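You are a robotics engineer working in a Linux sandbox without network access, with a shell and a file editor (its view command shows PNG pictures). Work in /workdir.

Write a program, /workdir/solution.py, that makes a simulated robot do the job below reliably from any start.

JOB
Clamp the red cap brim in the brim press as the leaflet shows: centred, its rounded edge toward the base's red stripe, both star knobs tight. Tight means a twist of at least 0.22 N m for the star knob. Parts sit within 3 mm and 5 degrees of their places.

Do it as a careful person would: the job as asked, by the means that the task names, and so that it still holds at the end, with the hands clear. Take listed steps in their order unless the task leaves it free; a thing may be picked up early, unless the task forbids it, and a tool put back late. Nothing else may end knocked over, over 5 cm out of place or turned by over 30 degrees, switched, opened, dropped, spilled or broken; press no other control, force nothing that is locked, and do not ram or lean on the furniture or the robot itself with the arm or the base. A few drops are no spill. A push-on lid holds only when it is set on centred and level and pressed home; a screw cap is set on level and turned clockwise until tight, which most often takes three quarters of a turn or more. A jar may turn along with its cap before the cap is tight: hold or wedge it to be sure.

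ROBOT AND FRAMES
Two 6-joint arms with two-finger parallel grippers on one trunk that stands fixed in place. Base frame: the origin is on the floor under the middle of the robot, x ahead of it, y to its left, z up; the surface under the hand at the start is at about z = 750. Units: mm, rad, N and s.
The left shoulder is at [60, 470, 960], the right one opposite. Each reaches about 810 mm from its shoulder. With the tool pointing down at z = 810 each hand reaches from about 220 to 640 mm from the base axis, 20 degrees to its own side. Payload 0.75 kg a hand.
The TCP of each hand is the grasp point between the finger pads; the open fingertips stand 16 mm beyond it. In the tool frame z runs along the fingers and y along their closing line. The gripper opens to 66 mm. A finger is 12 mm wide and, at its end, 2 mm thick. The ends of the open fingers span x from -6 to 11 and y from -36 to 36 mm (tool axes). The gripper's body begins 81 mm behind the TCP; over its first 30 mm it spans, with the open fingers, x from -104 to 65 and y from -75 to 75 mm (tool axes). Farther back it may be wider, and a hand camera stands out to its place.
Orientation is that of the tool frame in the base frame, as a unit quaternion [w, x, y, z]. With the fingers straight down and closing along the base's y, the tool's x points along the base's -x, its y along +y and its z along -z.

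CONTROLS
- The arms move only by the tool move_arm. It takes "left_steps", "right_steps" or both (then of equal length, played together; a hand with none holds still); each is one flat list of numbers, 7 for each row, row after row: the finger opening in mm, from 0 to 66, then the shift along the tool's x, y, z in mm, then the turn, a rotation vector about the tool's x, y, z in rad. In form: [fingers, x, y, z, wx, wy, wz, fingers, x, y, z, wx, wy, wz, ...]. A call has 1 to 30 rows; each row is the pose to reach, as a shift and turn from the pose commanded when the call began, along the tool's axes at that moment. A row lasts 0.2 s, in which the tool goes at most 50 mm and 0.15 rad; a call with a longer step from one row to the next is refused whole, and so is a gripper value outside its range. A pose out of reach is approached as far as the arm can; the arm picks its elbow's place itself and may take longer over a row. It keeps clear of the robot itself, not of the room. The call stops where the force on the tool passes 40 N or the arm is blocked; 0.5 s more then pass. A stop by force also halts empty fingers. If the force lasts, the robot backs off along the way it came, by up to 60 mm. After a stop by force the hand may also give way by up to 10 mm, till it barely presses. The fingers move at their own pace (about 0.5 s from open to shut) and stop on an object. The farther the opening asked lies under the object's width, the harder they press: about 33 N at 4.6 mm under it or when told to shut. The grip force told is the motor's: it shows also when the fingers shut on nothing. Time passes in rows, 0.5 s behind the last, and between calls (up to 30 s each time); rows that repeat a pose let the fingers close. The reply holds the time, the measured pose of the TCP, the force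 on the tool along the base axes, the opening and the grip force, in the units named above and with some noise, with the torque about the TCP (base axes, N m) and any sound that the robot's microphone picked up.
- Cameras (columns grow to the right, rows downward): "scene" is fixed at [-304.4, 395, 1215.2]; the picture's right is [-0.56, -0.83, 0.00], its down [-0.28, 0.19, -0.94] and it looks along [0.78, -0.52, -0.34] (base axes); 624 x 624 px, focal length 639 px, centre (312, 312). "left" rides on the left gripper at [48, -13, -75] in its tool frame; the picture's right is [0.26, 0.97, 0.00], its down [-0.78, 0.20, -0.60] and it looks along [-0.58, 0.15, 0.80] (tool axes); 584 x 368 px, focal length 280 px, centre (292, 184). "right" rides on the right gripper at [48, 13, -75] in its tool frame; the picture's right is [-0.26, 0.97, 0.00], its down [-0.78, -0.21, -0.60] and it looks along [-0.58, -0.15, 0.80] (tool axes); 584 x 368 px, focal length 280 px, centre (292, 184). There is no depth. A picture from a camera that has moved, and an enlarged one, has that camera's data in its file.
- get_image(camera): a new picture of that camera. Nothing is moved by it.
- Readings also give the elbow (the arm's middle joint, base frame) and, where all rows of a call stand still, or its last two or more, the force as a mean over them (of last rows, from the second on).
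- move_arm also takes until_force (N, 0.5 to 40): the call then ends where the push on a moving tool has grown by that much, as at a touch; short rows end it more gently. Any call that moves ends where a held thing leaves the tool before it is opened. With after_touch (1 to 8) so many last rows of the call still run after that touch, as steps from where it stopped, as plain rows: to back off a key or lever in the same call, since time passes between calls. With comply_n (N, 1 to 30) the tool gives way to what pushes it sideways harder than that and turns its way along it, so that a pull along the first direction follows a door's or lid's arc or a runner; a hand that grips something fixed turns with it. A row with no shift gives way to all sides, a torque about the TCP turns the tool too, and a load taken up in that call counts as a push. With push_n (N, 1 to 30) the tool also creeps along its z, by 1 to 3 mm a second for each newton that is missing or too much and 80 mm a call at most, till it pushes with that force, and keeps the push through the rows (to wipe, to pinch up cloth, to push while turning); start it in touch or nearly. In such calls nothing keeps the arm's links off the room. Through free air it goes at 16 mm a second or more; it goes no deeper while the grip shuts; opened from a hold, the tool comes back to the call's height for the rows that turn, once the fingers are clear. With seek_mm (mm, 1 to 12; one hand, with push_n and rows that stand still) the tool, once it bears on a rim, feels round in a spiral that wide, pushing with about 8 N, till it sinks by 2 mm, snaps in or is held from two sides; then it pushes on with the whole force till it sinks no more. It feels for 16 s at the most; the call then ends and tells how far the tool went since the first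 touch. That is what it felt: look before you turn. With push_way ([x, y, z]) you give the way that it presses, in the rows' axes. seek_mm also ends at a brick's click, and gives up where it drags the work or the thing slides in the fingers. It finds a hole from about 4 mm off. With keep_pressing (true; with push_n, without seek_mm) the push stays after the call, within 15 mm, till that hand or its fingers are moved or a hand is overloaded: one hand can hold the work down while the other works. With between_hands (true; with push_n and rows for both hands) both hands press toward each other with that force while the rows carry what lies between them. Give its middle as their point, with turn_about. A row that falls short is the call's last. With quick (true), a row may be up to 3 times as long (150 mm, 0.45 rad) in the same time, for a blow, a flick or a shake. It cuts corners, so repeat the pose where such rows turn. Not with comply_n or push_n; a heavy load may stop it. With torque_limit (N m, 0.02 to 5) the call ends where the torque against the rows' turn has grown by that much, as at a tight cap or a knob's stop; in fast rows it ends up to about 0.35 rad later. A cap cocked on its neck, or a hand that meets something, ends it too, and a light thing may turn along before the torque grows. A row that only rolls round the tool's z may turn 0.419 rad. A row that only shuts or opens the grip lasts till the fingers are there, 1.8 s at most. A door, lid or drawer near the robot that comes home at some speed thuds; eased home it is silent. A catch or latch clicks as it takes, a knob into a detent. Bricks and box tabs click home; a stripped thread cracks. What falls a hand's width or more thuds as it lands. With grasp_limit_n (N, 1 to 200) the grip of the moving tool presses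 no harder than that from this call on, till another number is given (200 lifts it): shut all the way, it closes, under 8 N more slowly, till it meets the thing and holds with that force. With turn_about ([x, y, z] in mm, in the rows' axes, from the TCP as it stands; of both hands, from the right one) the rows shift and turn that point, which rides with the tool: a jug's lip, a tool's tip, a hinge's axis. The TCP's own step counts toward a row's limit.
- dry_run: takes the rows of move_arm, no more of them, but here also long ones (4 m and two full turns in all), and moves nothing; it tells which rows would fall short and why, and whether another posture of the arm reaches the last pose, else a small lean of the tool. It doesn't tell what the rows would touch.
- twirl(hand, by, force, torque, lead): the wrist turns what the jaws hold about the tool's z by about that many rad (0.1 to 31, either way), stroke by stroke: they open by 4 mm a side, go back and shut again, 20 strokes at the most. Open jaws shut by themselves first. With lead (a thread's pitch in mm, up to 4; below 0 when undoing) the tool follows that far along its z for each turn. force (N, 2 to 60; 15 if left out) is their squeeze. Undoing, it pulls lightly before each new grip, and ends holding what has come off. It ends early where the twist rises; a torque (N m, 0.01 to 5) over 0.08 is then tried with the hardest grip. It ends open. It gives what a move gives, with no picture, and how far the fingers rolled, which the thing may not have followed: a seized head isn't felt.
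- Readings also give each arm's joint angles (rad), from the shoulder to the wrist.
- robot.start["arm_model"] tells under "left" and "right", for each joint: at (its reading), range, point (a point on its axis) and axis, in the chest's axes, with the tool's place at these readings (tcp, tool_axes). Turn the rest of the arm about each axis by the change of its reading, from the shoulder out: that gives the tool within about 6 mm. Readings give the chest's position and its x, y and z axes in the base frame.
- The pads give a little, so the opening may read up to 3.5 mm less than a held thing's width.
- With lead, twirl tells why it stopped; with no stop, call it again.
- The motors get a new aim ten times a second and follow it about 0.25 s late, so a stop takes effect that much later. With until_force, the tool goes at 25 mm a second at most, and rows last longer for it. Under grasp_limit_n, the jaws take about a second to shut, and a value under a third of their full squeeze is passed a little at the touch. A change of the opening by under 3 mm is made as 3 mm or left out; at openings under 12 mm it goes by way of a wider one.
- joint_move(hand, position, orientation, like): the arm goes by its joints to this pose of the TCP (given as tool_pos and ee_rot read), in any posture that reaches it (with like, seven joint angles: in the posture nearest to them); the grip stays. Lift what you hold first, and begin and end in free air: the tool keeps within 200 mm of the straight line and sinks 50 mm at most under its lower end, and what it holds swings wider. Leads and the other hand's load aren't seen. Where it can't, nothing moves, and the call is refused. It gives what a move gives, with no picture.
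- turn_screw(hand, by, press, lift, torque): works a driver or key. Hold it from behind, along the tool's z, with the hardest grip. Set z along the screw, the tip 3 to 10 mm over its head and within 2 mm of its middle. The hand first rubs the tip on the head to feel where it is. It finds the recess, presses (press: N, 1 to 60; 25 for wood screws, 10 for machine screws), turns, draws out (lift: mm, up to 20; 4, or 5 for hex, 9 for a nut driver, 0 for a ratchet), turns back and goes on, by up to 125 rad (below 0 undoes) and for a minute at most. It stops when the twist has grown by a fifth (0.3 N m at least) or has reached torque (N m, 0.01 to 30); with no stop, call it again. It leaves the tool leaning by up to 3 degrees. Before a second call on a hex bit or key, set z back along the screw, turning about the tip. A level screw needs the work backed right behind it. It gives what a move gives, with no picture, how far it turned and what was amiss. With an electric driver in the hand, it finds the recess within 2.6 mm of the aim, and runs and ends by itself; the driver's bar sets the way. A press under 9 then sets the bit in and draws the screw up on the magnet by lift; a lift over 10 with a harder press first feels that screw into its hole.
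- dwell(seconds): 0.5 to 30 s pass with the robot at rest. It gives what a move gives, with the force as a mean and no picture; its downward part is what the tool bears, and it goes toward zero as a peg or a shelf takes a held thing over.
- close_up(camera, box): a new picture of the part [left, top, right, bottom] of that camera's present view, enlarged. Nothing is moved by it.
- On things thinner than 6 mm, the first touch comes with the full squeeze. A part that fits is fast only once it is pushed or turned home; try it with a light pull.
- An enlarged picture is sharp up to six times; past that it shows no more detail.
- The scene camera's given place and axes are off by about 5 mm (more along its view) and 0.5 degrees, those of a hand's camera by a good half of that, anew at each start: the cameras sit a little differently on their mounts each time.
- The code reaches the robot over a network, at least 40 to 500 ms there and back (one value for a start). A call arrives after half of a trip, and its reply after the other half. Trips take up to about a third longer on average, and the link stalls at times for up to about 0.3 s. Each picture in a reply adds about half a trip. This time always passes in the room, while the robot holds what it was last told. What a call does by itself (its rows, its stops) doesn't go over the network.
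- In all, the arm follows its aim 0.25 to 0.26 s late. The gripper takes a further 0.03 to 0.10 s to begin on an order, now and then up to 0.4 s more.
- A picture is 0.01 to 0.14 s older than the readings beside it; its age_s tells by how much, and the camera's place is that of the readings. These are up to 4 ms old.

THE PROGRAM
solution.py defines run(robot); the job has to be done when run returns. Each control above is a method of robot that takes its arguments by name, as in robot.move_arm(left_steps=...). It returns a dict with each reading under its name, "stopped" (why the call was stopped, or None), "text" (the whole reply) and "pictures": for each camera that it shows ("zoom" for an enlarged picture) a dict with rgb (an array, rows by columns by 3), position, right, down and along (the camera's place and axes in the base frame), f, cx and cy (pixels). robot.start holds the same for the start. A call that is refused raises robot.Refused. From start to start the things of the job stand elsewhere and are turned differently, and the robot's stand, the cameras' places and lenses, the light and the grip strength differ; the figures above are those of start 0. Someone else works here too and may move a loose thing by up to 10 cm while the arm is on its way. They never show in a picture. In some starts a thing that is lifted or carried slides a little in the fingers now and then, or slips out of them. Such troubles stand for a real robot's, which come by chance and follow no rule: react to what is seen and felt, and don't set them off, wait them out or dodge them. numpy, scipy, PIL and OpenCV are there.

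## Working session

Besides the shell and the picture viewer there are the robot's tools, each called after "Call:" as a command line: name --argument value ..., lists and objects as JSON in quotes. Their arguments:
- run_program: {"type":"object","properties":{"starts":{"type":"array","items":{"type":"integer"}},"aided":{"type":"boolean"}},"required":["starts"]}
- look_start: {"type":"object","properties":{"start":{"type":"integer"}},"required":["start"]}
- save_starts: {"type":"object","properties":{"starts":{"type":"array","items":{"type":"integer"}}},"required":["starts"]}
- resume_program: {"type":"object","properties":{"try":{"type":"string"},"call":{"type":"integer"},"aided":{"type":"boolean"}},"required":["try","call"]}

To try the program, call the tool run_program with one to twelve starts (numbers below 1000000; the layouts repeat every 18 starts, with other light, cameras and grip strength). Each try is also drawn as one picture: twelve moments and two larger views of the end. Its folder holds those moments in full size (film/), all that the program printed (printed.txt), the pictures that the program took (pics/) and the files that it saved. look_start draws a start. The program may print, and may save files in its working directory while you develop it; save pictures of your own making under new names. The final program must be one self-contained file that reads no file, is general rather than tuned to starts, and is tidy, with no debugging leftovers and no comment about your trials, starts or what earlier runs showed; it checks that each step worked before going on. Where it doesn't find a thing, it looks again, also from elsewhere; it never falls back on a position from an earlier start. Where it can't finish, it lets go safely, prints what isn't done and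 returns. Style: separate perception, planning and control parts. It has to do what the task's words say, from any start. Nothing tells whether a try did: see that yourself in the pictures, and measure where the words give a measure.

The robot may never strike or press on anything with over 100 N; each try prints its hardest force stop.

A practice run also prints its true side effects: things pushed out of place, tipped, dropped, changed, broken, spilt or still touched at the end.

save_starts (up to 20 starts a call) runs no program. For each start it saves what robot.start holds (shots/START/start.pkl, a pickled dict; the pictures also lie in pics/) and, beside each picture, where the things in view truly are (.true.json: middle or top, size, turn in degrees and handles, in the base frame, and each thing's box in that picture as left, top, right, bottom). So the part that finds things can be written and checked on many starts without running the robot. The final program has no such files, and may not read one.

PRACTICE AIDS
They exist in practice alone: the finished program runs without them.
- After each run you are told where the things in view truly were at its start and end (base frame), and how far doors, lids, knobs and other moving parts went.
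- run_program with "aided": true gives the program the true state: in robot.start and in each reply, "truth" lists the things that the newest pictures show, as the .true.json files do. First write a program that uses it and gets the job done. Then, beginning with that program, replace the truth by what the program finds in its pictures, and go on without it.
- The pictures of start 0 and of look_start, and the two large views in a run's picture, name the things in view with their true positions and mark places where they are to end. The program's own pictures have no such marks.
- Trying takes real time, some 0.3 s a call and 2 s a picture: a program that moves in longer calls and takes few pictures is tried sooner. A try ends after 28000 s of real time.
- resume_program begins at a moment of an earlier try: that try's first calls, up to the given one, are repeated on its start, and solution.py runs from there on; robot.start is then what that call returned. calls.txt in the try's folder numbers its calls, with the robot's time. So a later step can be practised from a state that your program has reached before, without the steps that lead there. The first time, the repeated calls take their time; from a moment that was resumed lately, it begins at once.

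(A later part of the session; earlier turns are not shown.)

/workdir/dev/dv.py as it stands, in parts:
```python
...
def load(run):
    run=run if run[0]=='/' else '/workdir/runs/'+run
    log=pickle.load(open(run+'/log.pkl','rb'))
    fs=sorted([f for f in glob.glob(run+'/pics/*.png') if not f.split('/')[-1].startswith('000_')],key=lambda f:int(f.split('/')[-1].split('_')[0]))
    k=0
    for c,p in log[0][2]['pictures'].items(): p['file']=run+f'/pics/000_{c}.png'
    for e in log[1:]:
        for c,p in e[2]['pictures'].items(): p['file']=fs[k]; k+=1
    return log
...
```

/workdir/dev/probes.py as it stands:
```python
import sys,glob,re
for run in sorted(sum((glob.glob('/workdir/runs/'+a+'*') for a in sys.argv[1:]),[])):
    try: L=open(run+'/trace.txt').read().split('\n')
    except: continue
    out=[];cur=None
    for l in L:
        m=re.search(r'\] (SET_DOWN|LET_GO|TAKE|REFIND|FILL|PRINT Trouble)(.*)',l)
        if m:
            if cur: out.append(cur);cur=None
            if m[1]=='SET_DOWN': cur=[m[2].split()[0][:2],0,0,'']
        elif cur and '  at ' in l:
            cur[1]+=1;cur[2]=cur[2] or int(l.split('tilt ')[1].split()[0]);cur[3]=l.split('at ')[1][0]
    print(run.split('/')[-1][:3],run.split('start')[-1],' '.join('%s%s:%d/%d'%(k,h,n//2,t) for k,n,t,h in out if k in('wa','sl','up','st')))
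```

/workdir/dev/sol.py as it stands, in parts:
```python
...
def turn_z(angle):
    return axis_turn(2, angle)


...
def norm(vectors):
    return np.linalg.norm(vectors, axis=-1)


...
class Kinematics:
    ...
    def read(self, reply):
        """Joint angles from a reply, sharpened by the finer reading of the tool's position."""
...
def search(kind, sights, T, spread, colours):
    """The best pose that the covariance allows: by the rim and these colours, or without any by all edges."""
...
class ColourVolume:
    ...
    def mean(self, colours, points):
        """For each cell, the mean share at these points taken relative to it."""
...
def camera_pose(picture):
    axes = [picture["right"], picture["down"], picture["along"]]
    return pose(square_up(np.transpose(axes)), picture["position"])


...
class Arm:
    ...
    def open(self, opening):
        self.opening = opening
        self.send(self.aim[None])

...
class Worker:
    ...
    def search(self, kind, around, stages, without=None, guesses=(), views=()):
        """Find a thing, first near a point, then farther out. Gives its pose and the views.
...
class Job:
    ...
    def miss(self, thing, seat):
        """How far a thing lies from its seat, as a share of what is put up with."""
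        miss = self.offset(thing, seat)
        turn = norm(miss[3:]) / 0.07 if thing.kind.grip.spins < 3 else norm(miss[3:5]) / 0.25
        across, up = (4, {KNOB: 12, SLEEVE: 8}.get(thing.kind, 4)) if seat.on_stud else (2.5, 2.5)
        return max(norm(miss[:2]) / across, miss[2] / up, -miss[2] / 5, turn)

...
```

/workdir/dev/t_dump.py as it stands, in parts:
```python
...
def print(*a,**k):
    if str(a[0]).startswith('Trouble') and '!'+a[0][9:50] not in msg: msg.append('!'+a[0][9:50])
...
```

View /workdir/v/a.png

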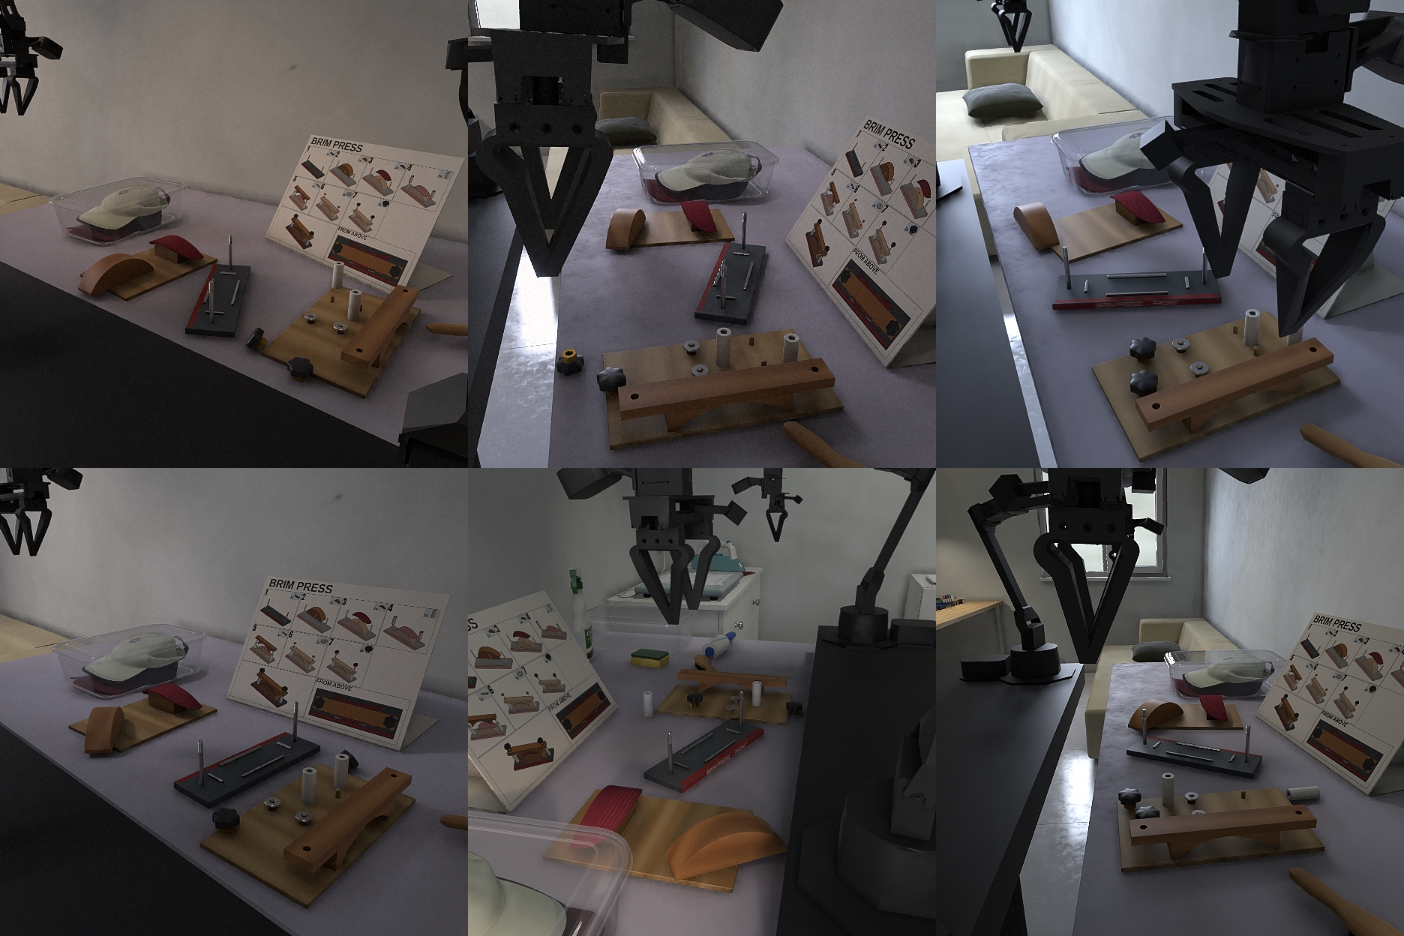

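```bash
cd /workdir && cat > dev/t_bar.py <<'E'
import sys,glob,cv2,json,numpy as np
ims=[]
for run in sorted(sum((glob.glob('/workdir/runs/'+a+'*') for a in sys.argv[1:]),[])):
    fs=sorted(glob.glob(run+'/pics/*.png'),key=lambda f:int(f.split('/')[-1].split('_')[0]))
    hit=[]
    for f in fs:
        if 'scene' in f: continue
        im=cv2.imread(f);h=cv2.cvtColor(cv2.GaussianBlur(im,(0,0),2),cv2.COLOR_BGR2HSV)
        m=(h[...,0]>5)&(h[...,0]<18)&(h[...,1]>90)
        if m[5:150,200:360].mean()>0.62 and m[200:270,270:330].mean()>.3: hit.append(f)
    print(run.split('/')[-1],[f.split('/')[-1][:5] for f in hit][:40])
E
python dev/t_bar.py 037 035
```

```text
035_start262 ['000_r', '131_l', '135_l', '138_l', '140_l', '244_r', '246_r', '248_r', '250_r', '255_r', '267_r', '271_r', '283_r', '285_r', '289_r']
035_start273 ['151_l', '153_l', '155_l', '252_r', '256_r', '259_r', '261_r', '263_r', '266_r', '268_r', '271_r', '273_r', '276_r', '278_r', '280_r', '282_r']
035_start274 ['018_r', '059_l', '062_l', '065_l', '069_l', '071_l', '210_r', '213_r', '215_r', '217_r', '232_r']
035_start275 ['131_l', '133_l', '137_l', '139_l', '142_l', '238_r', '242_r', '245_r', '247_r', '249_r', '252_r', '254_r', '256_r', '258_r', '261_r', '264_r', '266_r', '269_r', '271_r', '274_r', '276_r', '278_r', '281_r', '284_r', '286_r', '289_r', '291_r', '294_r', '296_r', '299_r', '302_r', '305_r', '307_r', '309_r', '311_r', '314_r', '316_r', '319_r', '322_r', '324_r']
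035_start276 ['093_l', '096_l', '130_r', '183_r', '187_r', '190_r', '192_r', '194_r', '196_r', '198_r', '201_r', '204_r', '207_r', '209_r', '212_r', '214_r', '217_r', '219_r', '221_r', '223_r', '225_r', '227_r', '229_r', '232_r', '235_r', '237_r', '239_r', '241_r', '243_r', '245_r', '250_r', '256_r', '258_r', '263_r', '274_r', '276_r', '281_r', '437_r', '439_r', '443_r']
035_start278 ['024_r', '130_l', '134_l', '137_l', '139_l', '226_r', '236_r', '243_r', '245_r', '249_r', '251_r', '253_r', '255_r', '257_r', '262_r', '268_r', '270_r', '275_r', '441_r', '445_r', '451_r', '458_r', '460_r', '464_r', '466_r', '470_r', '472_r', '474_r']
035_start279 ['089_l', '092_l', '094_l', '097_l', '169_r', '173_r', '176_r', '178_r', '181_r', '183_r', '185_r', '189_r', '191_r', '193_r', '196_r', '198_r', '201_r', '204_r', '207_r', '209_r', '211_r', '285_r']
035_start282 ['107_l', '110_l', '112_l', '201_r', '205_r', '207_r', '209_r', '212_r', '214_r', '216_r', '219_r', '221_r', '223_r', '226_r', '229_r', '231_r', '233_r', '237_r']
035_start283 ['081_l', '083_l', '087_l', '090_l', '093_l', '096_l', '182_r', '187_r', '189_r', '191_r', '193_r', '196_r', '198_r', '212_l']
035_start284 ['027_r', '030_r', '142_l', '145_l', '149_l', '151_l', '153_l', '232_r', '236_r', '238_r', '240_r', '242_r', '244_r', '247_r', '249_r', '253_r', '259_r', '261_r', '266_r', '279_r', '408_r', '412_r', '427_r']
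037_start290 ['104_l', '106_l', '110_l', '113_l', '115_l', '254_r', '259_r', '261_r', '263_r', '265_r', '268_r', '270_r', '272_r']
037_start291 ['000_r', '127_l', '132_l', '134_l', '136_l', '236_r', '239_r', '243_r', '246_r', '248_r', '250_r', '253_r', '256_r', '258_r', '260_r', '273_r', '327_r', '331_r', '457_r', '461_r', '473_l', '477_l', '479_l', '481_l', '486_l']
037_start292 ['017_r', '114_l', '118_l', '121_l', '123_l', '126_l', '201_r', '205_r', '207_r', '209_r', '211_r', '220_r', '224_r', '237_r']
037_start295 ['165_l', '167_l', '169_l', '224_r', '228_r', '275_r', '279_r', '286_r', '293_r', '302_r']
037_start298 ['123_l', '125_l', '127_l', '228_r', '233_r', '236_r', '238_r', '240_r']
037_start299 ['093_l', '097_l', '100_l', '104_l', '107_l', '110_l', '114_l', '116_l', '246_r', '264_r', '268_r', '272_r', '274_r', '276_r', '340_l', '344_l', '346_l', '348_l', '352_l']
037_start302 ['027_r', '030_r', '148_l', '150_l', '154_l', '156_l', '158_l', '186_r', '188_r', '192_r', '260_r', '265_r', '267_r', '269_r', '271_r', '273_r', '275_r', '278_r', '280_r', '284_r', '286_r', '288_r', '290_r', '292_r', '295_r', '297_r', '299_r', '302_r', '305_r', '307_r', '309_r', '311_r', '314_r', '316_r', '319_r', '321_r', '323_r', '326_r', '328_r', '331_r']
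037_start303 ['135_l', '138_l', '140_l', '238_r', '254_r', '258_r', '260_r', '262_r', '264_r', '268_r']
037_start314 ['127_l', '129_l', '133_l', '136_l', '149_l', '151_l', '153_l', '228_r', '232_r', '234_r', '236_r', '238_r', '243_r']
037_start320 ['027_r', '154_l', '157_l', '161_l', '163_l', '165_l', '240_r', '244_r', '246_r', '248_r', '252_r', '254_r', '256_r', '258_r', '261_r', '263_r', '266_r', '269_r', '271_r', '273_r', '276_r', '278_r', '280_r', '282_r', '284_r', '288_r', '290_r', '293_r', '295_r', '297_r', '299_r', '302_r', '304_r', '307_r', '309_r', '311_r', '314_r', '316_r', '319_r', '321_r']
```

```bash
cd /workdir && python - <<'E'
import cv2,numpy as np,glob
L=[('035_start275',247),('035_start276',192),('037_start302',269),('035_start273',261),('035_start279',178),('035_start282',209),('037_start290',263),('037_start292',209),('037_start298',238),('037_start303',262),('037_start314',236),('035_start274',215)]
ims=[]
for r,n in L:
    f=glob.glob(f'runs/{r}/pics/{n:03d}_*.png')[0];im=cv2.imread(f).astype('f');im=(255*(im/np.quantile(im,.99)).clip(0,1)**.8).astype('uint8');im=cv2.resize(im,None,fx=.78,fy=.78);cv2.putText(im,r+' %d'%n,(4,14),0,.5,(0,255,255));ims.append(im)
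cv2.imwrite('v/a.png',np.vstack([np.hstack(ims[i:i+3]) for i in range(0,12,3)]))
E
```

```text
(no output)
```

View /workdir/v/a.png

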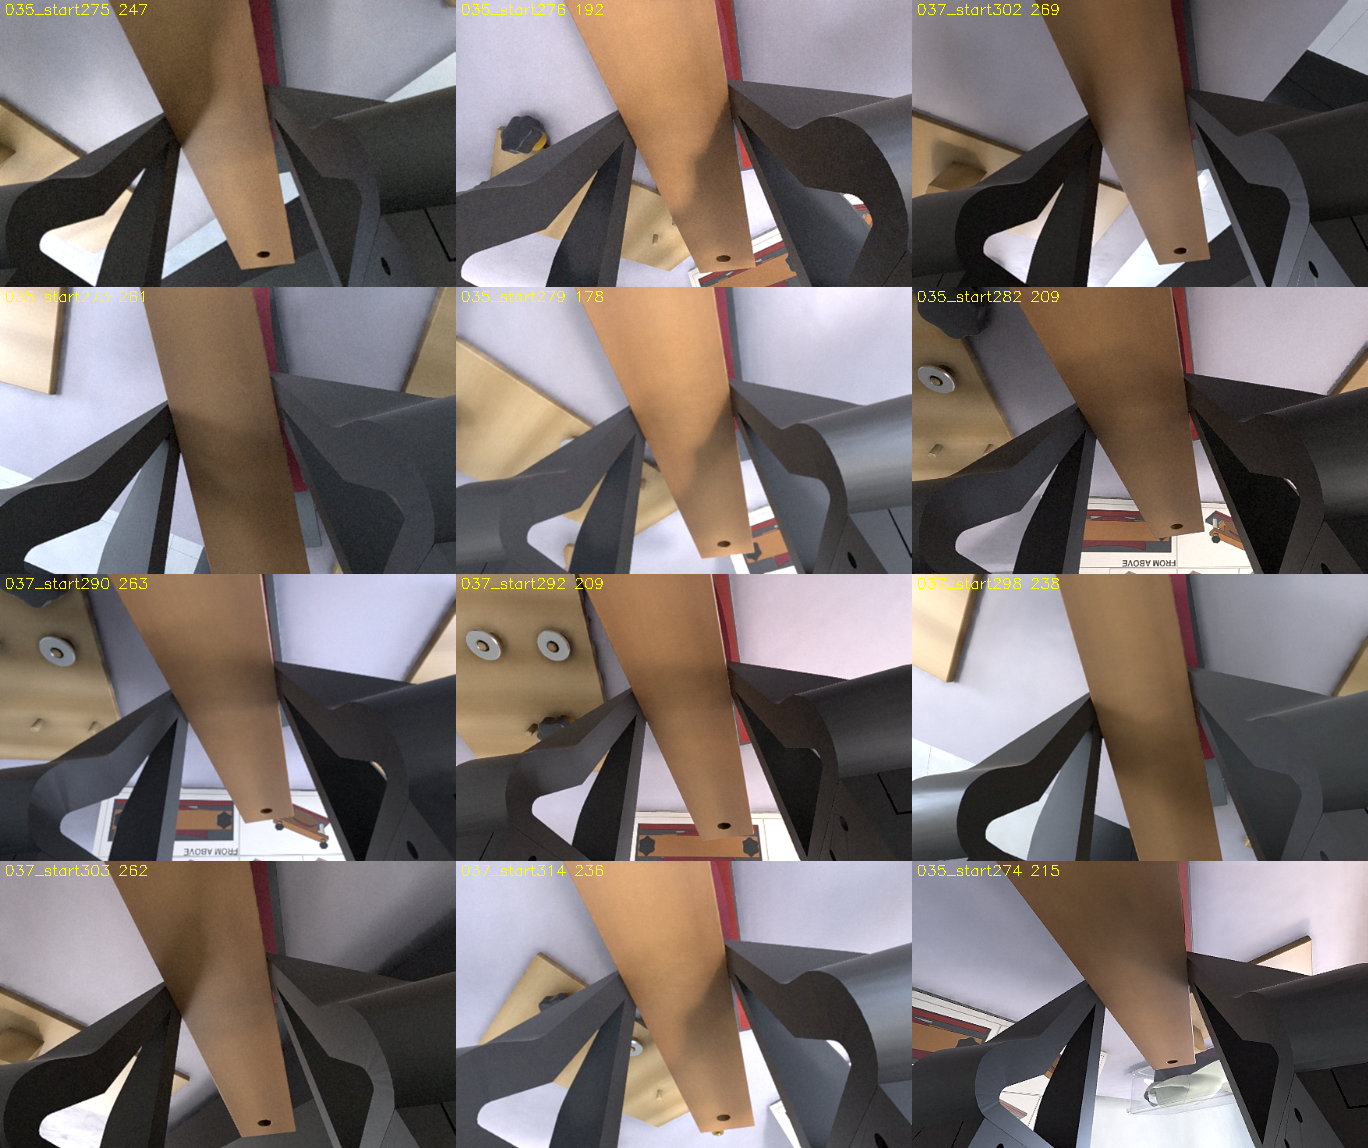

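```bash
cd /workdir && ls -d runs/*/log.pkl | sed 's/runs\///;s/\/log.pkl//' | tr '\n' ' '; echo; python dev/probes.py 02 03; cat dev/dv.py dev/rp.py
```

```text
005_start12 005_start16 005_start2 006_start10 006_start17 006_start3 006_start7 007_start14 007_start5 008_start1 008_start2 009_start18 009_start19 009_start20 009_start21 009_start22 009_start23 009_start24 009_start25 009_start26 010_start27 010_start28 010_start29 010_start30 010_start31 010_start32 010_start33 010_start34 010_start35 011_start0 011_start1 012_start2 012_start3 013_start1 013_start4 014_start36 014_start41 015_start36 015_start41 016_start36 016_start49 017_start36 018_start36 019_start36 021_start55 021_start56 021_start57 021_start58 021_start59 021_start60 022_start60 023_start61 023_start62 023_start63 023_start64 023_start65 023_start66 024_start67 024_start68 024_start69 024_start70 024_start71 024_start72 025_start76 025_start77 025_start78 025_start79 025_start80 025_start81 025_start82 026_start73 026_start74 026_start83 026_start84 026_start87 026_start88 026_start94 027_start100 027_start102 027_start105 027_start91 027_start92 027_start93 027_start98 028_start111 028_start113 028_start114 028_start115 028_start117 028_start122 028_start123 029_start115 030_start200 030_start205 030_start208 030_start209 031_start218 031_start219 031_start220 031_start221 031_start222 031_start224 031_start225 031_start228 031_start229 031_start230 033_start226 033_start242 033_start244 033_start260 034_start244 
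020 55 
020 56 
020 57 
020 58 
020 59 
020 60 
021 55 slr:1/7 slr:1/32 upr:2/1 war:2/3 war:1/4 str:1/2 str:1/2
021 56 slr:1/30 slr:4/1 sll:1/8 upr:1/7 war:1/29 war:1/1 str:1/6 stl:5/2 stl:5/2 str:1/1
021 57 slr:1/7 sll:5/29 sll:1/32 upr:2/29 war:1/1 wal:1/12 str:1/1 str:1/25 stl:1/23 stl:1/1
021 58 
021 59 slr:1/1 sll:1/1 slr:1/1 slr:1/1 slr:1/1 upr:1/1 upr:6/1 upr:1/4 upr:0/1 upr:6/1 upr:1/3 upr:1/7 upr:2/8 upr:1/9 upr:5/1 upr:5/3 upr:1/6 upr:2/1 upr:6/2 upr:1/4
021 60 slr:1/1 slr:5/1 slr:1/16 slr:1/17 slr:1/4 upr:1/1 war:1/2 wal:1/17
022 60 
023 61 slr:1/1 slr:1/30 upr:2/7 war:2/2 war:1/20 war:1/17 wa:0/0
023 62 slr:1/1 slr:1/45 upr:3/1
023 63 
023 64 
023 65 slr:1/30 slr:1/30 upr:1/1 upr:3/1 upl:3/1 upl:3/22 upl:3/30 upl:3/29 upr:1/22 upl:7/14 upl:7/15 upl:1/14 upl:3/1
023 66 slr:1/1 slr:4/29 upr:1/7 war:1/1 war:1/28 str:1/1 str:1/7 stl:1/1
024 67 slr:1/1 slr:1/1 upr:1/0 war:1/1 war:2/1 war:1/2 str:1/1 str:1/2
024 68 slr:1/0 slr:1/22 upr:1/1 war:1/1 war:1/21 str:1/1 str:1/9 str:1/17 stl:1/1
024 69 
024 70 slr:1/1 slr:2/14 upr:8/1
024 71 slr:1/30 slr:1/1 upr:1/7 war:1/21 war:1/2 stl:1/1 str:1/2
024 72 slr:1/0 slr:1/1 upr:6/1 war:1/2 war:1/2 str:1/1 str:1/0
025 76 
025 77 slr:1/1 slr:3/1 upr:1/1 war:1/0 war:1/2 str:1/1 str:1/3
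025 78 slr:1/1 slr:1/7 upr:1/1 war:1/2 war:1/2 str:1/2 str:1/37 str:1/1
025 79 slr:1/1 slr:1/29 upr:1/7 war:1/1 war:2/29 stl:1/45 str:1/18 stl:1/15 str:1/1 str:1/15 stl:1/2
025 80 slr:1/45 slr:1/2 upr:1/1 war:1/1 war:1/2 str:1/1 str:1/45 str:1/10 str:1/22 str:1/1
025 81 slr:1/1 slr:1/1 upr:12/1 war:1/2 war:1/2 str:1/3 str:1/2
025 82 slr:1/1 slr:1/45 sll:1/1 upr:1/22 war:1/1 wal:2/28 str:1/2 str:1/6 stl:1/16 stl:1/1
026 73 slr:1/7 slr:0/38 slr:13/38 slr:2/1 slr:0/9 slr:1/15 slr:9/1 upr:12/3 war:1/2 war:1/3 str:1/2 str:1/2
026 74 slr:3/29 slr:1/1 upr:1/7 war:1/29 war:1/1 str:1/2 stl:1/1 str:1/1
026 83 slr:1/29 sll:1/1 slr:1/29 upr:1/23 wal:1/28 war:2/1 stl:1/7 stl:7/4 str:1/45 str:1/19 str:1/22 str:1/1
026 84 
026 87 slr:1/23 slr:1/46
026 88 slr:1/1 slr:1/15 upr:2/1 war:1/1 war:1/16 str:1/1 str:1/6 stl:0/2 stl:2/1
026 94 slr:1/1 sll:1/30 upr:1/22 war:1/2 wal:1/29 str:1/1 str:1/16 stl:1/1
027 100 slr:1/8 slr:1/45 sll:1/1 upr:1/22 war:1/0 war:1/1 wal:1/3 str:1/3 str:1/22 stl:1/2
027 102 slr:1/1 slr:3/29 upr:1/8 war:1/2 wal:1/29 str:1/1 str:1/7 stl:1/14 stl:1/2 stl:1/1
027 105 slr:1/22 sl:0/0
027 91 slr:1/7 slr:1/44 slr:1/1 upr:1/1 war:1/3 war:1/2 str:1/2 str:1/1
027 92 slr:1/29 slr:1/1 upr:1/7 war:1/30 war:1/1 str:1/7 stl:1/1 str:1/2
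027 93 slr:1/15 sll:1/30
027 98 slr:1/45 slr:1/7 upr:9/1 war:1/1 war:1/1 str:1/45 str:1/11 str:1/23 str:1/1 str:1/2
028 111 slr:1/1 slr:1/16 sll:1/1 upr:1/22 war:1/1 wal:2/14 stl:1/3 str:1/32 stl:1/45 stl:1/0
028 113 slr:1/1 slr:1/7 upr:4/1 war:3/1 war:2/1 str:1/1 str:5/3
028 114 slr:1/0 slr:1/1 upr:3/1 war:1/2 war:3/2 str:3/2 str:1/37 str:1/2
028 115 
028 117 slr:1/1 slr:1/0 upr:3/1 war:1/1 war:1/2 str:3/3 str:1/1
028 122 slr:1/7 slr:1/14 up:0/0 upr:4/1 war:1/4 war:1/0 str:1/2 str:1/44 str:1/1
028 123 slr:1/22 slr:1/54 upr:5/8 war:2/14 war:1/0 str:1/6 stl:1/1 str:1/2
029 115 slr:1/1 slr:1/22 upr:1/7 war:2/2 war:2/21 str:1/1 str:1/52 str:1/3 stl:1/37 stl:7/1
030 200 slr:1/0 sll:1/1 slr:1/1 upr:1/14 wal:2/30 wal:0/44 wal:1/44
030 201 
030 202 
030 203 
030 204 
030 205 slr:1/1 slr:1/30 upr:9/15 war:1/2 war:8/23 str:1/1 str:1/53 str:1/11 str:1/15 stl:3/1
030 206 
030 207 
030 208 slr:1/1 slr:1/52 sll:1/15 upr:1/23 war:1/1 war:1/6 wal:1/1 str:1/2 str:1/15 stl:1/1
030 209 slr:1/30 sll:1/1 slr:1/29 upr:1/22 wal:1/29 war:1/1 stl:1/7 stl:1/4 str:1/47 stl:1/38 stl:1/1
030 210 
030 211 
031 218 slr:5/29 slr:2/1 upr:1/7 war:3/29 war:1/1 str:1/9 stl:1/1 str:1/1
031 219 slr:1/7 sll:1/29 upr:1/23 war:1/3 wal:1/13 stl:1/2 str:1/33 stl:1/45 stl:1/1
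031 220 slr:1/14 sll:1/21 upr:1/8 war:1/2 wal:1/29 str:1/0 str:1/17 stl:1/16 stl:1/1
031 221 slr:1/1 slr:1/1 upr:12/1 war:1/1 war:1/1 str:1/1 str:1/2
031 222 slr:1/0 slr:1/1 upr:4/1 war:1/10 war:1/2 str:1/2 str:1/37 str:3/1
031 224 slr:1/1 slr:1/45 upr:1/1 war:1/3 war:2/1 str:1/2 str:1/45 str:1/43 str:1/1
031 225 slr:1/1 slr:1/1 upr:4/1 war:1/3 war:1/1 str:1/2 str:1/1
031 228 slr:1/0 slr:1/22 upr:1/1 war:1/2 war:1/20 str:1/1 str:1/7 stl:1/2
031 229 slr:1/1 slr:1/0 upr:1/1 war:1/2 war:1/1 str:1/1 str:1/1
031 230 slr:1/1 slr:1/30 upr:1/7 war:2/31 war:1/28 str:3/1 str:1/40 str:1/23 stl:1/1
033 226 slr:1/1 slr:1/45 sll:1/7 upr:3/22 war:1/0 war:1/41 wal:1/8 str:1/1 stl:1/23 stl:3/1
033 242 slr:1/1 slr:1/45 upr:2/1 war:1/1 war:1/1 str:1/2 str:1/45 str:1/11 str:1/23 str:1/1
033 244 slr:1/1 slr:1/45 sll:1/7 upr:1/23 war:1/1 wal:2/29 str:1/2 stl:1/30 stl:1/1
033 260 slr:1/1 slr:1/45 upr:1/1 war:1/2 war:1/1 str:1/45 str:1/18 str:1/35 str:1/0 str:1/2
034 244 war:1/4 wal:1/2
"""dev helpers"""
from sol import *
import pickle,glob,json,os,sys,time
np.set_printoptions(precision=2,suppress=True,linewidth=220)
def load(run):
    run=run if run[0]=='/' else '/workdir/runs/'+run
    log=pickle.load(open(run+'/log.pkl','rb'))
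    fs=sorted([f for f in glob.glob(run+'/pics/*.png') if not f.split('/')[-1].startswith('000_')],key=lambda f:int(f.split('/')[-1].split('_')[0]))
    k=0
    for c,p in log[0][2]['pictures'].items(): p['file']=run+f'/pics/000_{c}.png'
    for e in log[1:]:
        for c,p in e[2]['pictures'].items(): p['file']=fs[k]; k+=1
    return log
def rgb(p): return cv2.imread(p['file'])[:,:,::-1].copy()
def save(ims,out='a',cols=2):
    h=max(i.shape[0] for i in ims);w=max(i.shape[1] for i in ims);M=np.zeros((h*((len(ims)+cols-1)//cols),w*cols,3),'uint8')
    for k,i in enumerate(ims): M[k//cols*h:k//cols*h+i.shape[0],k%cols*w:k%cols*w+i.shape[1]]=i
    cv2.imwrite(f'/workdir/v/{out}.png',M[:,:,::-1])
NAMES={'press base':BASE,'brim board':BRIM_BOARD,'clamp board':CLAMP_BOARD,'lower mould':LOWER,'upper mould':UPPER,'cap brim':BRIM,'stop sleeve':SLEEVE,'washer':WASHER,'star knob':KNOB,'brim press leaflet':LEAFLET}
SURVEYS=[f'009_start{i}' for i in range(18,27)]+[f'010_start{i}' for i in range(27,36)]
def truth_of(log):
    out=[]
    for e in log:
        for t in e[2].get('truth',[]):
            if 'yaw' in t and not any(o['name']==t['name'] and norm(np.subtract(o['centre'],t['centre']))<15 for o in out): out.append(t)
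    return out
def truth_pose(t):
    k=NAMES[t['name']];yaw=np.radians(t['yaw'])+{BRIM_BOARD:np.pi/2,CLAMP_BOARD:np.pi/2,KNOB:np.pi/6}.get(k,0)
    if t['tilt'] not in(0,180): return None
    return k.resting(np.radians(t['tilt']),yaw,*t['centre'][:2],t['foot_top_z'][0])
def views_of(log,eyes):
    last=log[0][2];out=[]
    for i,e in enumerate(log):
        r=e[2]
        if 'left_opening' in r: last=r
        if i and e[0] in('get_image','close_up'):
            p=list(r['pictures'].values())[0];v=eyes.view_of(e[1]['camera'],dict(p,rgb=rgb(p)),last);v.i=i;v.file=p['file'];out.append(v)
    return out
def overlay(eyes,v,scale=1,gain=1.5,things=None):
    im=cv2.resize(np.clip(v.rgb*gain,0,255).astype('uint8'),None,fx=scale,fy=scale,interpolation=cv2.INTER_CUBIC)
    for t in things or eyes.world.things:
        o=Outline(t.kind,eyes.world.pose(t,v.joints),eyes.sight(v,t),1500)
        ok=v.is_free(o.pixels)
        for (x,y),r in zip((o.pixels[ok]+.5)*scale,o.rim[ok]): im[int(y),int(x)]=(0,255,0) if r else (0,255,255)
    return im
"""replay(run, until): the job as it stood when call `until` was about to be made (logged replies, from the last checkpoint)"""
from dv import *
import sol
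KINDS={k.name:k for k in (BASE,BRIM_BOARD,CLAMP_BOARD,LEAFLET,LOWER,UPPER,BRIM,SLEEVE,WASHER,KNOB)}
class Halt(BaseException): pass
class Replay:
    class Refused(Exception): pass
    def __init__(s,log,i,until): s.log,s.i,s.until=log,i,until;s.start=s.reply(0)
    def reply(s,i):
        r=dict(s.log[i][2]);r['pictures']={c:dict(p,rgb=rgb(p)) for c,p in r['pictures'].items()};return r
    def __getattr__(s,n):
        def f(**k):
            s.i+=1
            if s.i>=s.until or s.i>=len(s.log): raise Halt
            if s.log[s.i][0]!=n: print('DIVERGED at',s.i,n,s.log[s.i][0]);raise Halt
            if 'refused' in s.log[s.i][2]: raise s.Refused(s.log[s.i][2]['refused'])
            return s.reply(s.i)
        return f
_look=Eyes.look
def look(s,c):
    v=_look(s,c);v.n=s.link.robot.i;VIEWS[v.n]=v;return v
Eyes.look=look;VIEWS={}
def checkpoint(run,n,until=10**6):
    run=glob.glob('/workdir/runs/'+run)[0];log=load(run)
    cks={int(f.split('ck_')[1].split('_')[0]):f for f in sorted(glob.glob(run+'/ck_*'),reverse=True)};k=max([k for k in cks if k<=n],default=0)
    robot=Replay(log,k,until)
    if not k: return Job(robot),''
    class U(pickle.Unpickler):
        def persistent_load(s,i): return robot if i=='robot' else getattr(sol,i[4:]) if i[:4]=='cls:' else KINDS.get(i)
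    return U(open(cks[k],'rb')).load(),cks[k]
def replay(run,until,n=None):
    job,f=checkpoint(run,until-1 if n is None else n,until)
    if f: job.survey=lambda:None
    if f and 'place_base' not in f:
        first=[True];pb=job.place_base
        job.place_base=lambda:(first.pop() if first else pb())
    try: job.work()
    except (Halt,Trouble): pass
    return job
def fit_picture(eyes,v,t,scale=2):
    """matched rim points green, unmatched red"""
    f=eyes.measure(v,t);o=Outline(t.kind,f.pose,Sight(v,np.eye(4),eyes.sight(v,t).solids),700);o.keep(v.is_free(o.pixels));o.place(f.pose)
    slack=max(1,.25*np.median(o.scale));miss,clear=v.edges_near(o.pixels,o.normals,slack)
    im=cv2.resize((255*(v.rgb/np.quantile(v.rgb,.98)).clip(0,1)**.8).astype('uint8'),None,fx=scale,fy=scale,interpolation=cv2.INTER_CUBIC)
    for p,r,m,c in zip((o.pixels+.5)*scale,o.rim,miss,clear):
        if r: cv2.circle(im,(int(p[0]),int(p[1])),1,(255,0,0) if c==0 else (0,255,0) if abs(m)<.9*slack else (255,255,0) if m>0 else (0,120,255),-1)
    print(t.kind.name,f.points,round(f.match,2),'faint',v.faint);return im
```

```bash
cd /workdir/dev && python - <<'E'
from dv import *
log=load('025_start81')
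import re
T=open('/workdir/runs/025_start81/trace.txt').read().splitlines()
i=[k for k,l in enumerate(T) if 'SET_DOWN upper' in l][0]
print('\n'.join(l[:200] for l in T[i-12:i+22]))
n=int(T[i][1:].split()[0])
for e in log[n+2:n+3]:
    for t in e[2].get('truth',[]): print(t)
E
```

```text
[133 296s] see right 133 pres61 B96 B60 lowe74 brim71 brim79 slee100
[133 296s] PRINT    miss brim [-0.4 -0.3 -0.2] [ 0.2 -1.   0. ]
[133 296s] FILL upper mould
[133 296s] PRINT    miss upper mould [ 214.1 -192.4  -34.7] [ 0.5  3.3 30.5]
[133 296s] TAKE right upper mould 
[134 302s]   at right [ 436.8 -297.8  890. ] miss [-0.2  1.5  1. ] tilt 4 F [6.7, 3.7, -0.8] op 60.0
[135 302s] see right 135 B98 uppe78 uppe79
[136 305s]   at right [ 434.4 -298.5  838.6] miss [-0.1 -0.7 -0.8] tilt 3 F [1.6, 0.0, 2.2] op 60.0
[137 305s] see right 137 B100 uppe90
[138 307s]   at right [ 433.4 -297.3  798. ] miss [ 0.4 -0.5 -1.1] tilt 3 F [0.4, 0.0, 2.0] op 60.0
[140 311s]   at right [ 431.7 -295.7  847.4] miss [-1.3  1.5 -0.1] tilt 4 F [-0.3, -0.6, -6.2] op 39.4
[141 311s] see right 141 B100 uppe99
[141 311s] SET_DOWN upper mould upper mould
[142 315s]   at right [347.  -21.1 884.7] miss [-2.4 -0.2  1.6] tilt 1 F [0.5, 0.0, 1.2] op 39.4
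[143 315s] see right 143 leaf100 B95 uppe87 brim92
[144 318s]   at right [349.7 -19.4 857.2] miss [0.1 1.5 8.2] tilt 1 F [-0.2, 0.1, 11.3] op 39.4
[145 319s]   at right [350.3 -20.  881.6] miss [ 0.6 -0.5 -1.3] tilt 1 F [-0.1, 2.2, -5.9] op 39.4
[146 319s] see right 146 leaf100 B95 uppe90 brim100
[147 322s]   at right [350.3 -18.4 856.7] miss [0.9 0.8 7.8] tilt 1 F [-0.5, -1.8, 10.4] op 39.4
[148 324s]   at right [349.4 -19.2 881.3] miss [-0.9 -0.7 -1.6] tilt 1 F [0.4, 0.6, -4.6] op 39.4
[149 324s] see right 149 pres100 leaf100 B95 uppe86 brim31 brim57
[150 327s]   at right [349.3 -19.8 856.6] miss [0.3 1.7 7.8] tilt 1 F [1.1, 2.1, 11.6] op 39.4
[151 328s]   at right [349.1 -20.5 881.5] miss [-0.2 -0.7 -1.2] tilt 1 F [1.1, 1.0, -6.6] op 39.4
[152 328s] see right 152 leaf100 B94 uppe94 brim100
[153 332s]   at right [350.2 -19.6 856.5] miss [0.8 0.5 8.4] tilt 1 F [-5.3, -8.7, 7.7] op 39.4
[154 333s]   at right [349.7 -20.2 881.2] miss [-0.5 -0.6 -0.9] tilt 1 F [0.5, 1.1, -5.1] op 39.4
[155 333s] see right 155 leaf100 B95 uppe92
[156 336s]   at right [346.2 -18.  856.6] miss [0.8 0.9 8.4] tilt 1 F [1.6, 0.7, 11.4] op 39.4
[157 338s]   at right [346.4 -18.1 881.6] miss [ 0.2 -0.1 -0.6] tilt 1 F [0.8, 1.3, -4.9] op 39.4
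[158 338s] see right 158 leaf100 B95 uppe92
[159 341s]   at right [350.5 -20.7 851.4] miss [1.5 0.9 3.2] tilt 1 F [0.2, 1.2, 3.3] op 39.4
[160 341s] see right 160 leaf88 B96 uppe86 brim100
[161 343s]   at right [351.7 -20.1 844.2] miss [ 2.4  1.9 10.2] tilt 2 F [1.7, 2.2, 13.2] op 39.4
[162 344s]   at right [350.8 -20.5 879.9] miss [-0.9 -0.4 -2.2] tilt 2 F [0.2, 1.3, -5.9] op 39.4
{'name': 'press base', 'centre': [352.0, -19.0, 796.0], 'size': [270.0, 85.0, 93.0], 'yaw': -32.0, 'tilt': 0, 'foot_top_z': [750.0, 843.0]}
{'name': 'lower mould', 'centre': [352.0, -20.0, 789.0], 'size': [159.0, 46.0, 50.0], 'yaw': 148.0, 'tilt': 0, 'foot_top_z': [764.0, 814.0]}
{'name': 'cap brim', 'centre': [354.0, -15.0, 798.0], 'size': [152.0, 68.0, 38.0], 'yaw': -32.0, 'tilt': 1, 'foot_top_z': [778.0, 818.0]}
{'name': 'upper mould', 'centre': [348.0, -18.0, 862.0], 'size': [260.0, 40.0, 43.0], 'yaw': 148.0, 'tilt': 1, 'foot_top_z': [839.0, 885.0]}
{'name': 'stop sleeve', 'centre': [257.0, 40.0, 791.0], 'size': [20.0, 19.0, 54.0], 'yaw': 66.0, 'tilt': 0, 'foot_top_z': [764.0, 818.0]}
{'name': 'washer', 'centre': [333.0, -169.0, 769.0], 'size': [24.0, 23.0, 3.0], 'yaw': -92.0, 'tilt': 0, 'foot_top_z': [768.0, 771.0]}
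{'name': 'stop sleeve', 'centre': [446.0, -79.0, 791.0], 'size': [20.0, 19.0, 54.0], 'yaw': -8.0, 'tilt': 0, 'foot_top_z': [764.0, 818.0]}
{'name': 'washer', 'centre': [330.0, -224.0, 769.0], 'size': [24.0, 23.0, 3.0], 'yaw': -92.0, 'tilt': 0, 'foot_top_z': [768.0, 771.0]}
{'name': 'star knob', 'centre': [402.0, -177.0, 771.0], 'size': [37.0, 37.0, 26.0], 'yaw': -171.0, 'tilt': 2, 'foot_top_z': [758.0, 785.0]}
{'name': 'star knob', 'centre': [217.0, -223.0, 771.0], 'size': [37.0, 37.0, 26.0], 'yaw': 132.0, 'tilt': 0, 'foot_top_z': [758.0, 784.0]}
{'name': 'clamp board', 'centre': [350.0, -230.0, 761.0], 'size': [170.0, 290.0, 23.0], 'yaw': -92.0, 'tilt': 0, 'foot_top_z': [750.0, 773.0]}
{'name': 'brim board', 'centre': [349.0, 273.0, 777.0], 'size': [170.0, 260.0, 54.0], 'yaw': -94.0, 'tilt': 0, 'foot_top_z': [750.0, 804.0]}
{'name': 'box lid', 'centre': [513.0, 508.0, 850.0], 'size': [233.0, 367.0, 15.0], 'yaw': -88.0, 'tilt': 0, 'foot_top_z': [842.0, 858.0]}
{'name': 'brim press leaflet', 'centre': [704.0, 8.0, 883.0], 'size': [420.0, 193.0, 265.0], 'yaw': -101.0, 'tilt': 0, 'foot_top_z': [750.0, 1015.0]}
{'name': 'baseball cap', 'centre': [544.0, 504.0, 824.0], 'corners': [[657.0, 531.0, 830.0], [406.0, 578.0, 788.0], [398.0, 456.0, 780.0], [623.0, 430.0, 810.0]], 'top_z': 854.0, 'own_corners': [[415.0, 584.0, 788.0], [415.0, 441.0, 777.0], [623.0, 430.0, 810.0], [620.0, 566.0, 832.0]], 'lies_open': 0.71}
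{'name': 'baseball cap', 'centre': [522.0, 514.0, 799.0], 'corners': [[605.0, 448.0, 776.0], [650.0, 607.0, 812.0], [365.0, 572.0, 769.0], [374.0, 437.0, 767.0]], 'top_z': 850.0, 'own_corners': [[373.0, 580.0, 765.0], [383.0, 430.0, 763.0], [593.0, 438.0, 765.0], [650.0, 607.0, 812.0]], 'lies_open': 0.68}
```

```bash
cd /workdir/dev && cat > t_up.py <<'E'
from dv import *
import re
for run in sorted(glob.glob('/workdir/runs/0[23]*/trace.txt')):
    run=run.split('/')[-2];T=open('/workdir/runs/'+run+'/trace.txt').read().splitlines()
    I=[k for k,l in enumerate(T) if 'SET_DOWN upper mould upper' in l]
    if not I or not os.path.exists('/workdir/runs/'+run+'/log.pkl'): continue
    log=pickle.load(open('/workdir/runs/'+run+'/log.pkl','rb'));i=I[0]
    at=next(l for l in T[i:] if '  at ' in l);n=int(at[1:].split()[0]);miss=np.array(at.split('miss [')[1].split(']')[0].split(),float)
    cnt=0
    for l in T[i+1:]:
        if re.search('LET_GO|Trouble',l): break
        cnt+='  at ' in l
    try: tr={t['name']:t for t in log[n+1][2]['truth']};b,u=tr['press base'],tr['upper mould']
    except Exception as e: continue
    d=np.subtract(u['centre'],b['centre'])[:2]
    if norm(d)>20: continue
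    R=turn_z(np.radians(b['yaw']))[:2,:2];e=(d-miss[:2])@R
    p=list(log[n+1][2]['pictures'].values())[0];C=camera_pose(p)
    sgn=np.sign((C[:3,3]-np.array(u['centre']))[:2]@R[:,0]) ; way=np.sign(-C[:2,1]@R[:,0])
    print(run,'L%d'%(int(run.split('start')[1])%18),'err along(to cam side) %.1f across %.1f'%(e[0]*way,e[1]*way),'yaw',(u['yaw']-b['yaw']+90)%180-90,'tilt',u['tilt'],'tool',at.split('tilt ')[1].split()[0],'cam along z %.2f'%C[2,2],'moves',cnt)
E
python t_up.py
```

```text
021_start55 L1 err along(to cam side) 2.7 across -2.5 yaw 0.0 tilt 0 tool 1 cam along z -0.86 moves 5
021_start56 L2 err along(to cam side) -0.2 across 1.0 yaw -1.0 tilt 1 tool 7 cam along z -0.75 moves 3
021_start57 L3 err along(to cam side) 3.8 across -2.0 yaw 0.0 tilt 1 tool 29 cam along z -0.41 moves 5
021_start59 L5 err along(to cam side) 1.2 across -0.1 yaw 1.0 tilt 0 tool 0 cam along z -0.79 moves 3
021_start60 L6 err along(to cam side) 0.1 across -0.3 yaw 0.0 tilt 1 tool 1 cam along z -0.81 moves 3
023_start61 L7 err along(to cam side) 0.9 across -0.6 yaw 0.0 tilt 1 tool 7 cam along z -0.67 moves 5
023_start62 L8 err along(to cam side) 4.4 across 1.7 yaw 0.0 tilt 0 tool 0 cam along z -0.82 moves 6
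023_start65 L11 err along(to cam side) 0.1 across -0.7 yaw 0.0 tilt 1 tool 1 cam along z -0.81 moves 3
023_start66 L12 err along(to cam side) 1.7 across 0.4 yaw 0.0 tilt 0 tool 7 cam along z -0.73 moves 3
024_start67 L13 err along(to cam side) 2.3 across -0.2 yaw 0.0 tilt 1 tool 0 cam along z -0.81 moves 3
024_start68 L14 err along(to cam side) 1.3 across -0.2 yaw 0.0 tilt 0 tool 0 cam along z -0.81 moves 3
024_start70 L16 err along(to cam side) 0.8 across -0.9 yaw 0.0 tilt 1 tool 0 cam along z -0.75 moves 17
024_start71 L17 err along(to cam side) 1.6 across 0.2 yaw 1.0 tilt 0 tool 7 cam along z -0.74 moves 3
024_start72 L0 err along(to cam side) 1.5 across -0.1 yaw 0.0 tilt 0 tool 0 cam along z -0.80 moves 13
025_start77 L5 err along(to cam side) 1.7 across -0.0 yaw 0.0 tilt 1 tool 0 cam along z -0.79 moves 3
025_start78 L6 err along(to cam side) 0.2 across 0.1 yaw 0.0 tilt 0 tool 1 cam along z -0.80 moves 3
025_start79 L7 err along(to cam side) 1.7 across 0.6 yaw -1.0 tilt 0 tool 7 cam along z -0.67 moves 3
025_start80 L8 err along(to cam side) 0.2 across -0.9 yaw 0.0 tilt 1 tool 1 cam along z -0.82 moves 3
025_start81 L9 err along(to cam side) 2.0 across -0.2 yaw 0.0 tilt 1 tool 1 cam along z -0.81 moves 25
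025_start82 L10 err along(to cam side) 1.4 across -0.9 yaw 0.0 tilt 1 tool 22 cam along z -0.51 moves 3
026_start73 L1 err along(to cam side) 0.8 across -1.8 yaw 1.0 tilt 0 tool 0 cam along z -0.86 moves 24
026_start74 L2 err along(to cam side) 0.8 across 0.1 yaw 0.0 tilt 1 tool 7 cam along z -0.75 moves 3
026_start83 L11 err along(to cam side) -0.4 across 0.6 yaw 0.0 tilt 0 tool 23 cam along z -0.54 moves 3
026_start88 L16 err along(to cam side) 1.9 across -0.0 yaw 1.0 tilt 0 tool 0 cam along z -0.75 moves 5
026_start94 L4 err along(to cam side) 1.4 across 0.7 yaw 0.0 tilt 0 tool 22 cam along z -0.54 moves 3
027_start100 L10 err along(to cam side) 2.1 across -0.1 yaw -1.0 tilt 0 tool 22 cam along z -0.51 moves 3
027_start102 L12 err along(to cam side) 2.4 across -0.5 yaw 0.0 tilt 0 tool 8 cam along z -0.71 moves 3
027_start91 L1 err along(to cam side) 0.9 across 0.7 yaw 1.0 tilt 0 tool 1 cam along z -0.86 moves 3
027_start92 L2 err along(to cam side) 1.0 across -0.5 yaw 0.0 tilt 0 tool 7 cam along z -0.75 moves 3
027_start98 L8 err along(to cam side) 0.9 across -0.9 yaw 0.0 tilt 1 tool 0 cam along z -0.82 moves 19
028_start111 L3 err along(to cam side) 2.1 across 0.1 yaw 1.0 tilt 1 tool 22 cam along z -0.51 moves 3
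028_start113 L5 err along(to cam side) 0.8 across 0.9 yaw 0.0 tilt 0 tool 1 cam along z -0.79 moves 9
028_start114 L6 err along(to cam side) 0.5 across -1.0 yaw 0.0 tilt 0 tool 1 cam along z -0.81 moves 7
028_start117 L9 err along(to cam side) 1.5 across -0.6 yaw 0.0 tilt 0 tool 1 cam along z -0.81 moves 7
028_start123 L15 err along(to cam side) 1.4 across 1.3 yaw 0.0 tilt 0 tool 8 cam along z -0.73 moves 10
029_start115 L7 err along(to cam side) 0.5 across 1.8 yaw 0.0 tilt 0 tool 7 cam along z -0.77 moves 3
033_start226 L10 err along(to cam side) 1.4 across -0.6 yaw 0.0 tilt 1 tool 22 cam along z -0.51 moves 7
033_start242 L8 err along(to cam side) 0.7 across 0.2 yaw 0.0 tilt 0 tool 0 cam along z -0.79 moves 5
033_start244 L10 err along(to cam side) 3.3 across 0.1 yaw 1.0 tilt 0 tool 23 cam along z -0.50 moves 3
033_start260 L8 err along(to cam side) 1.6 across -0.1 yaw 1.0 tilt 1 tool 0 cam along z -0.79 moves 3
```

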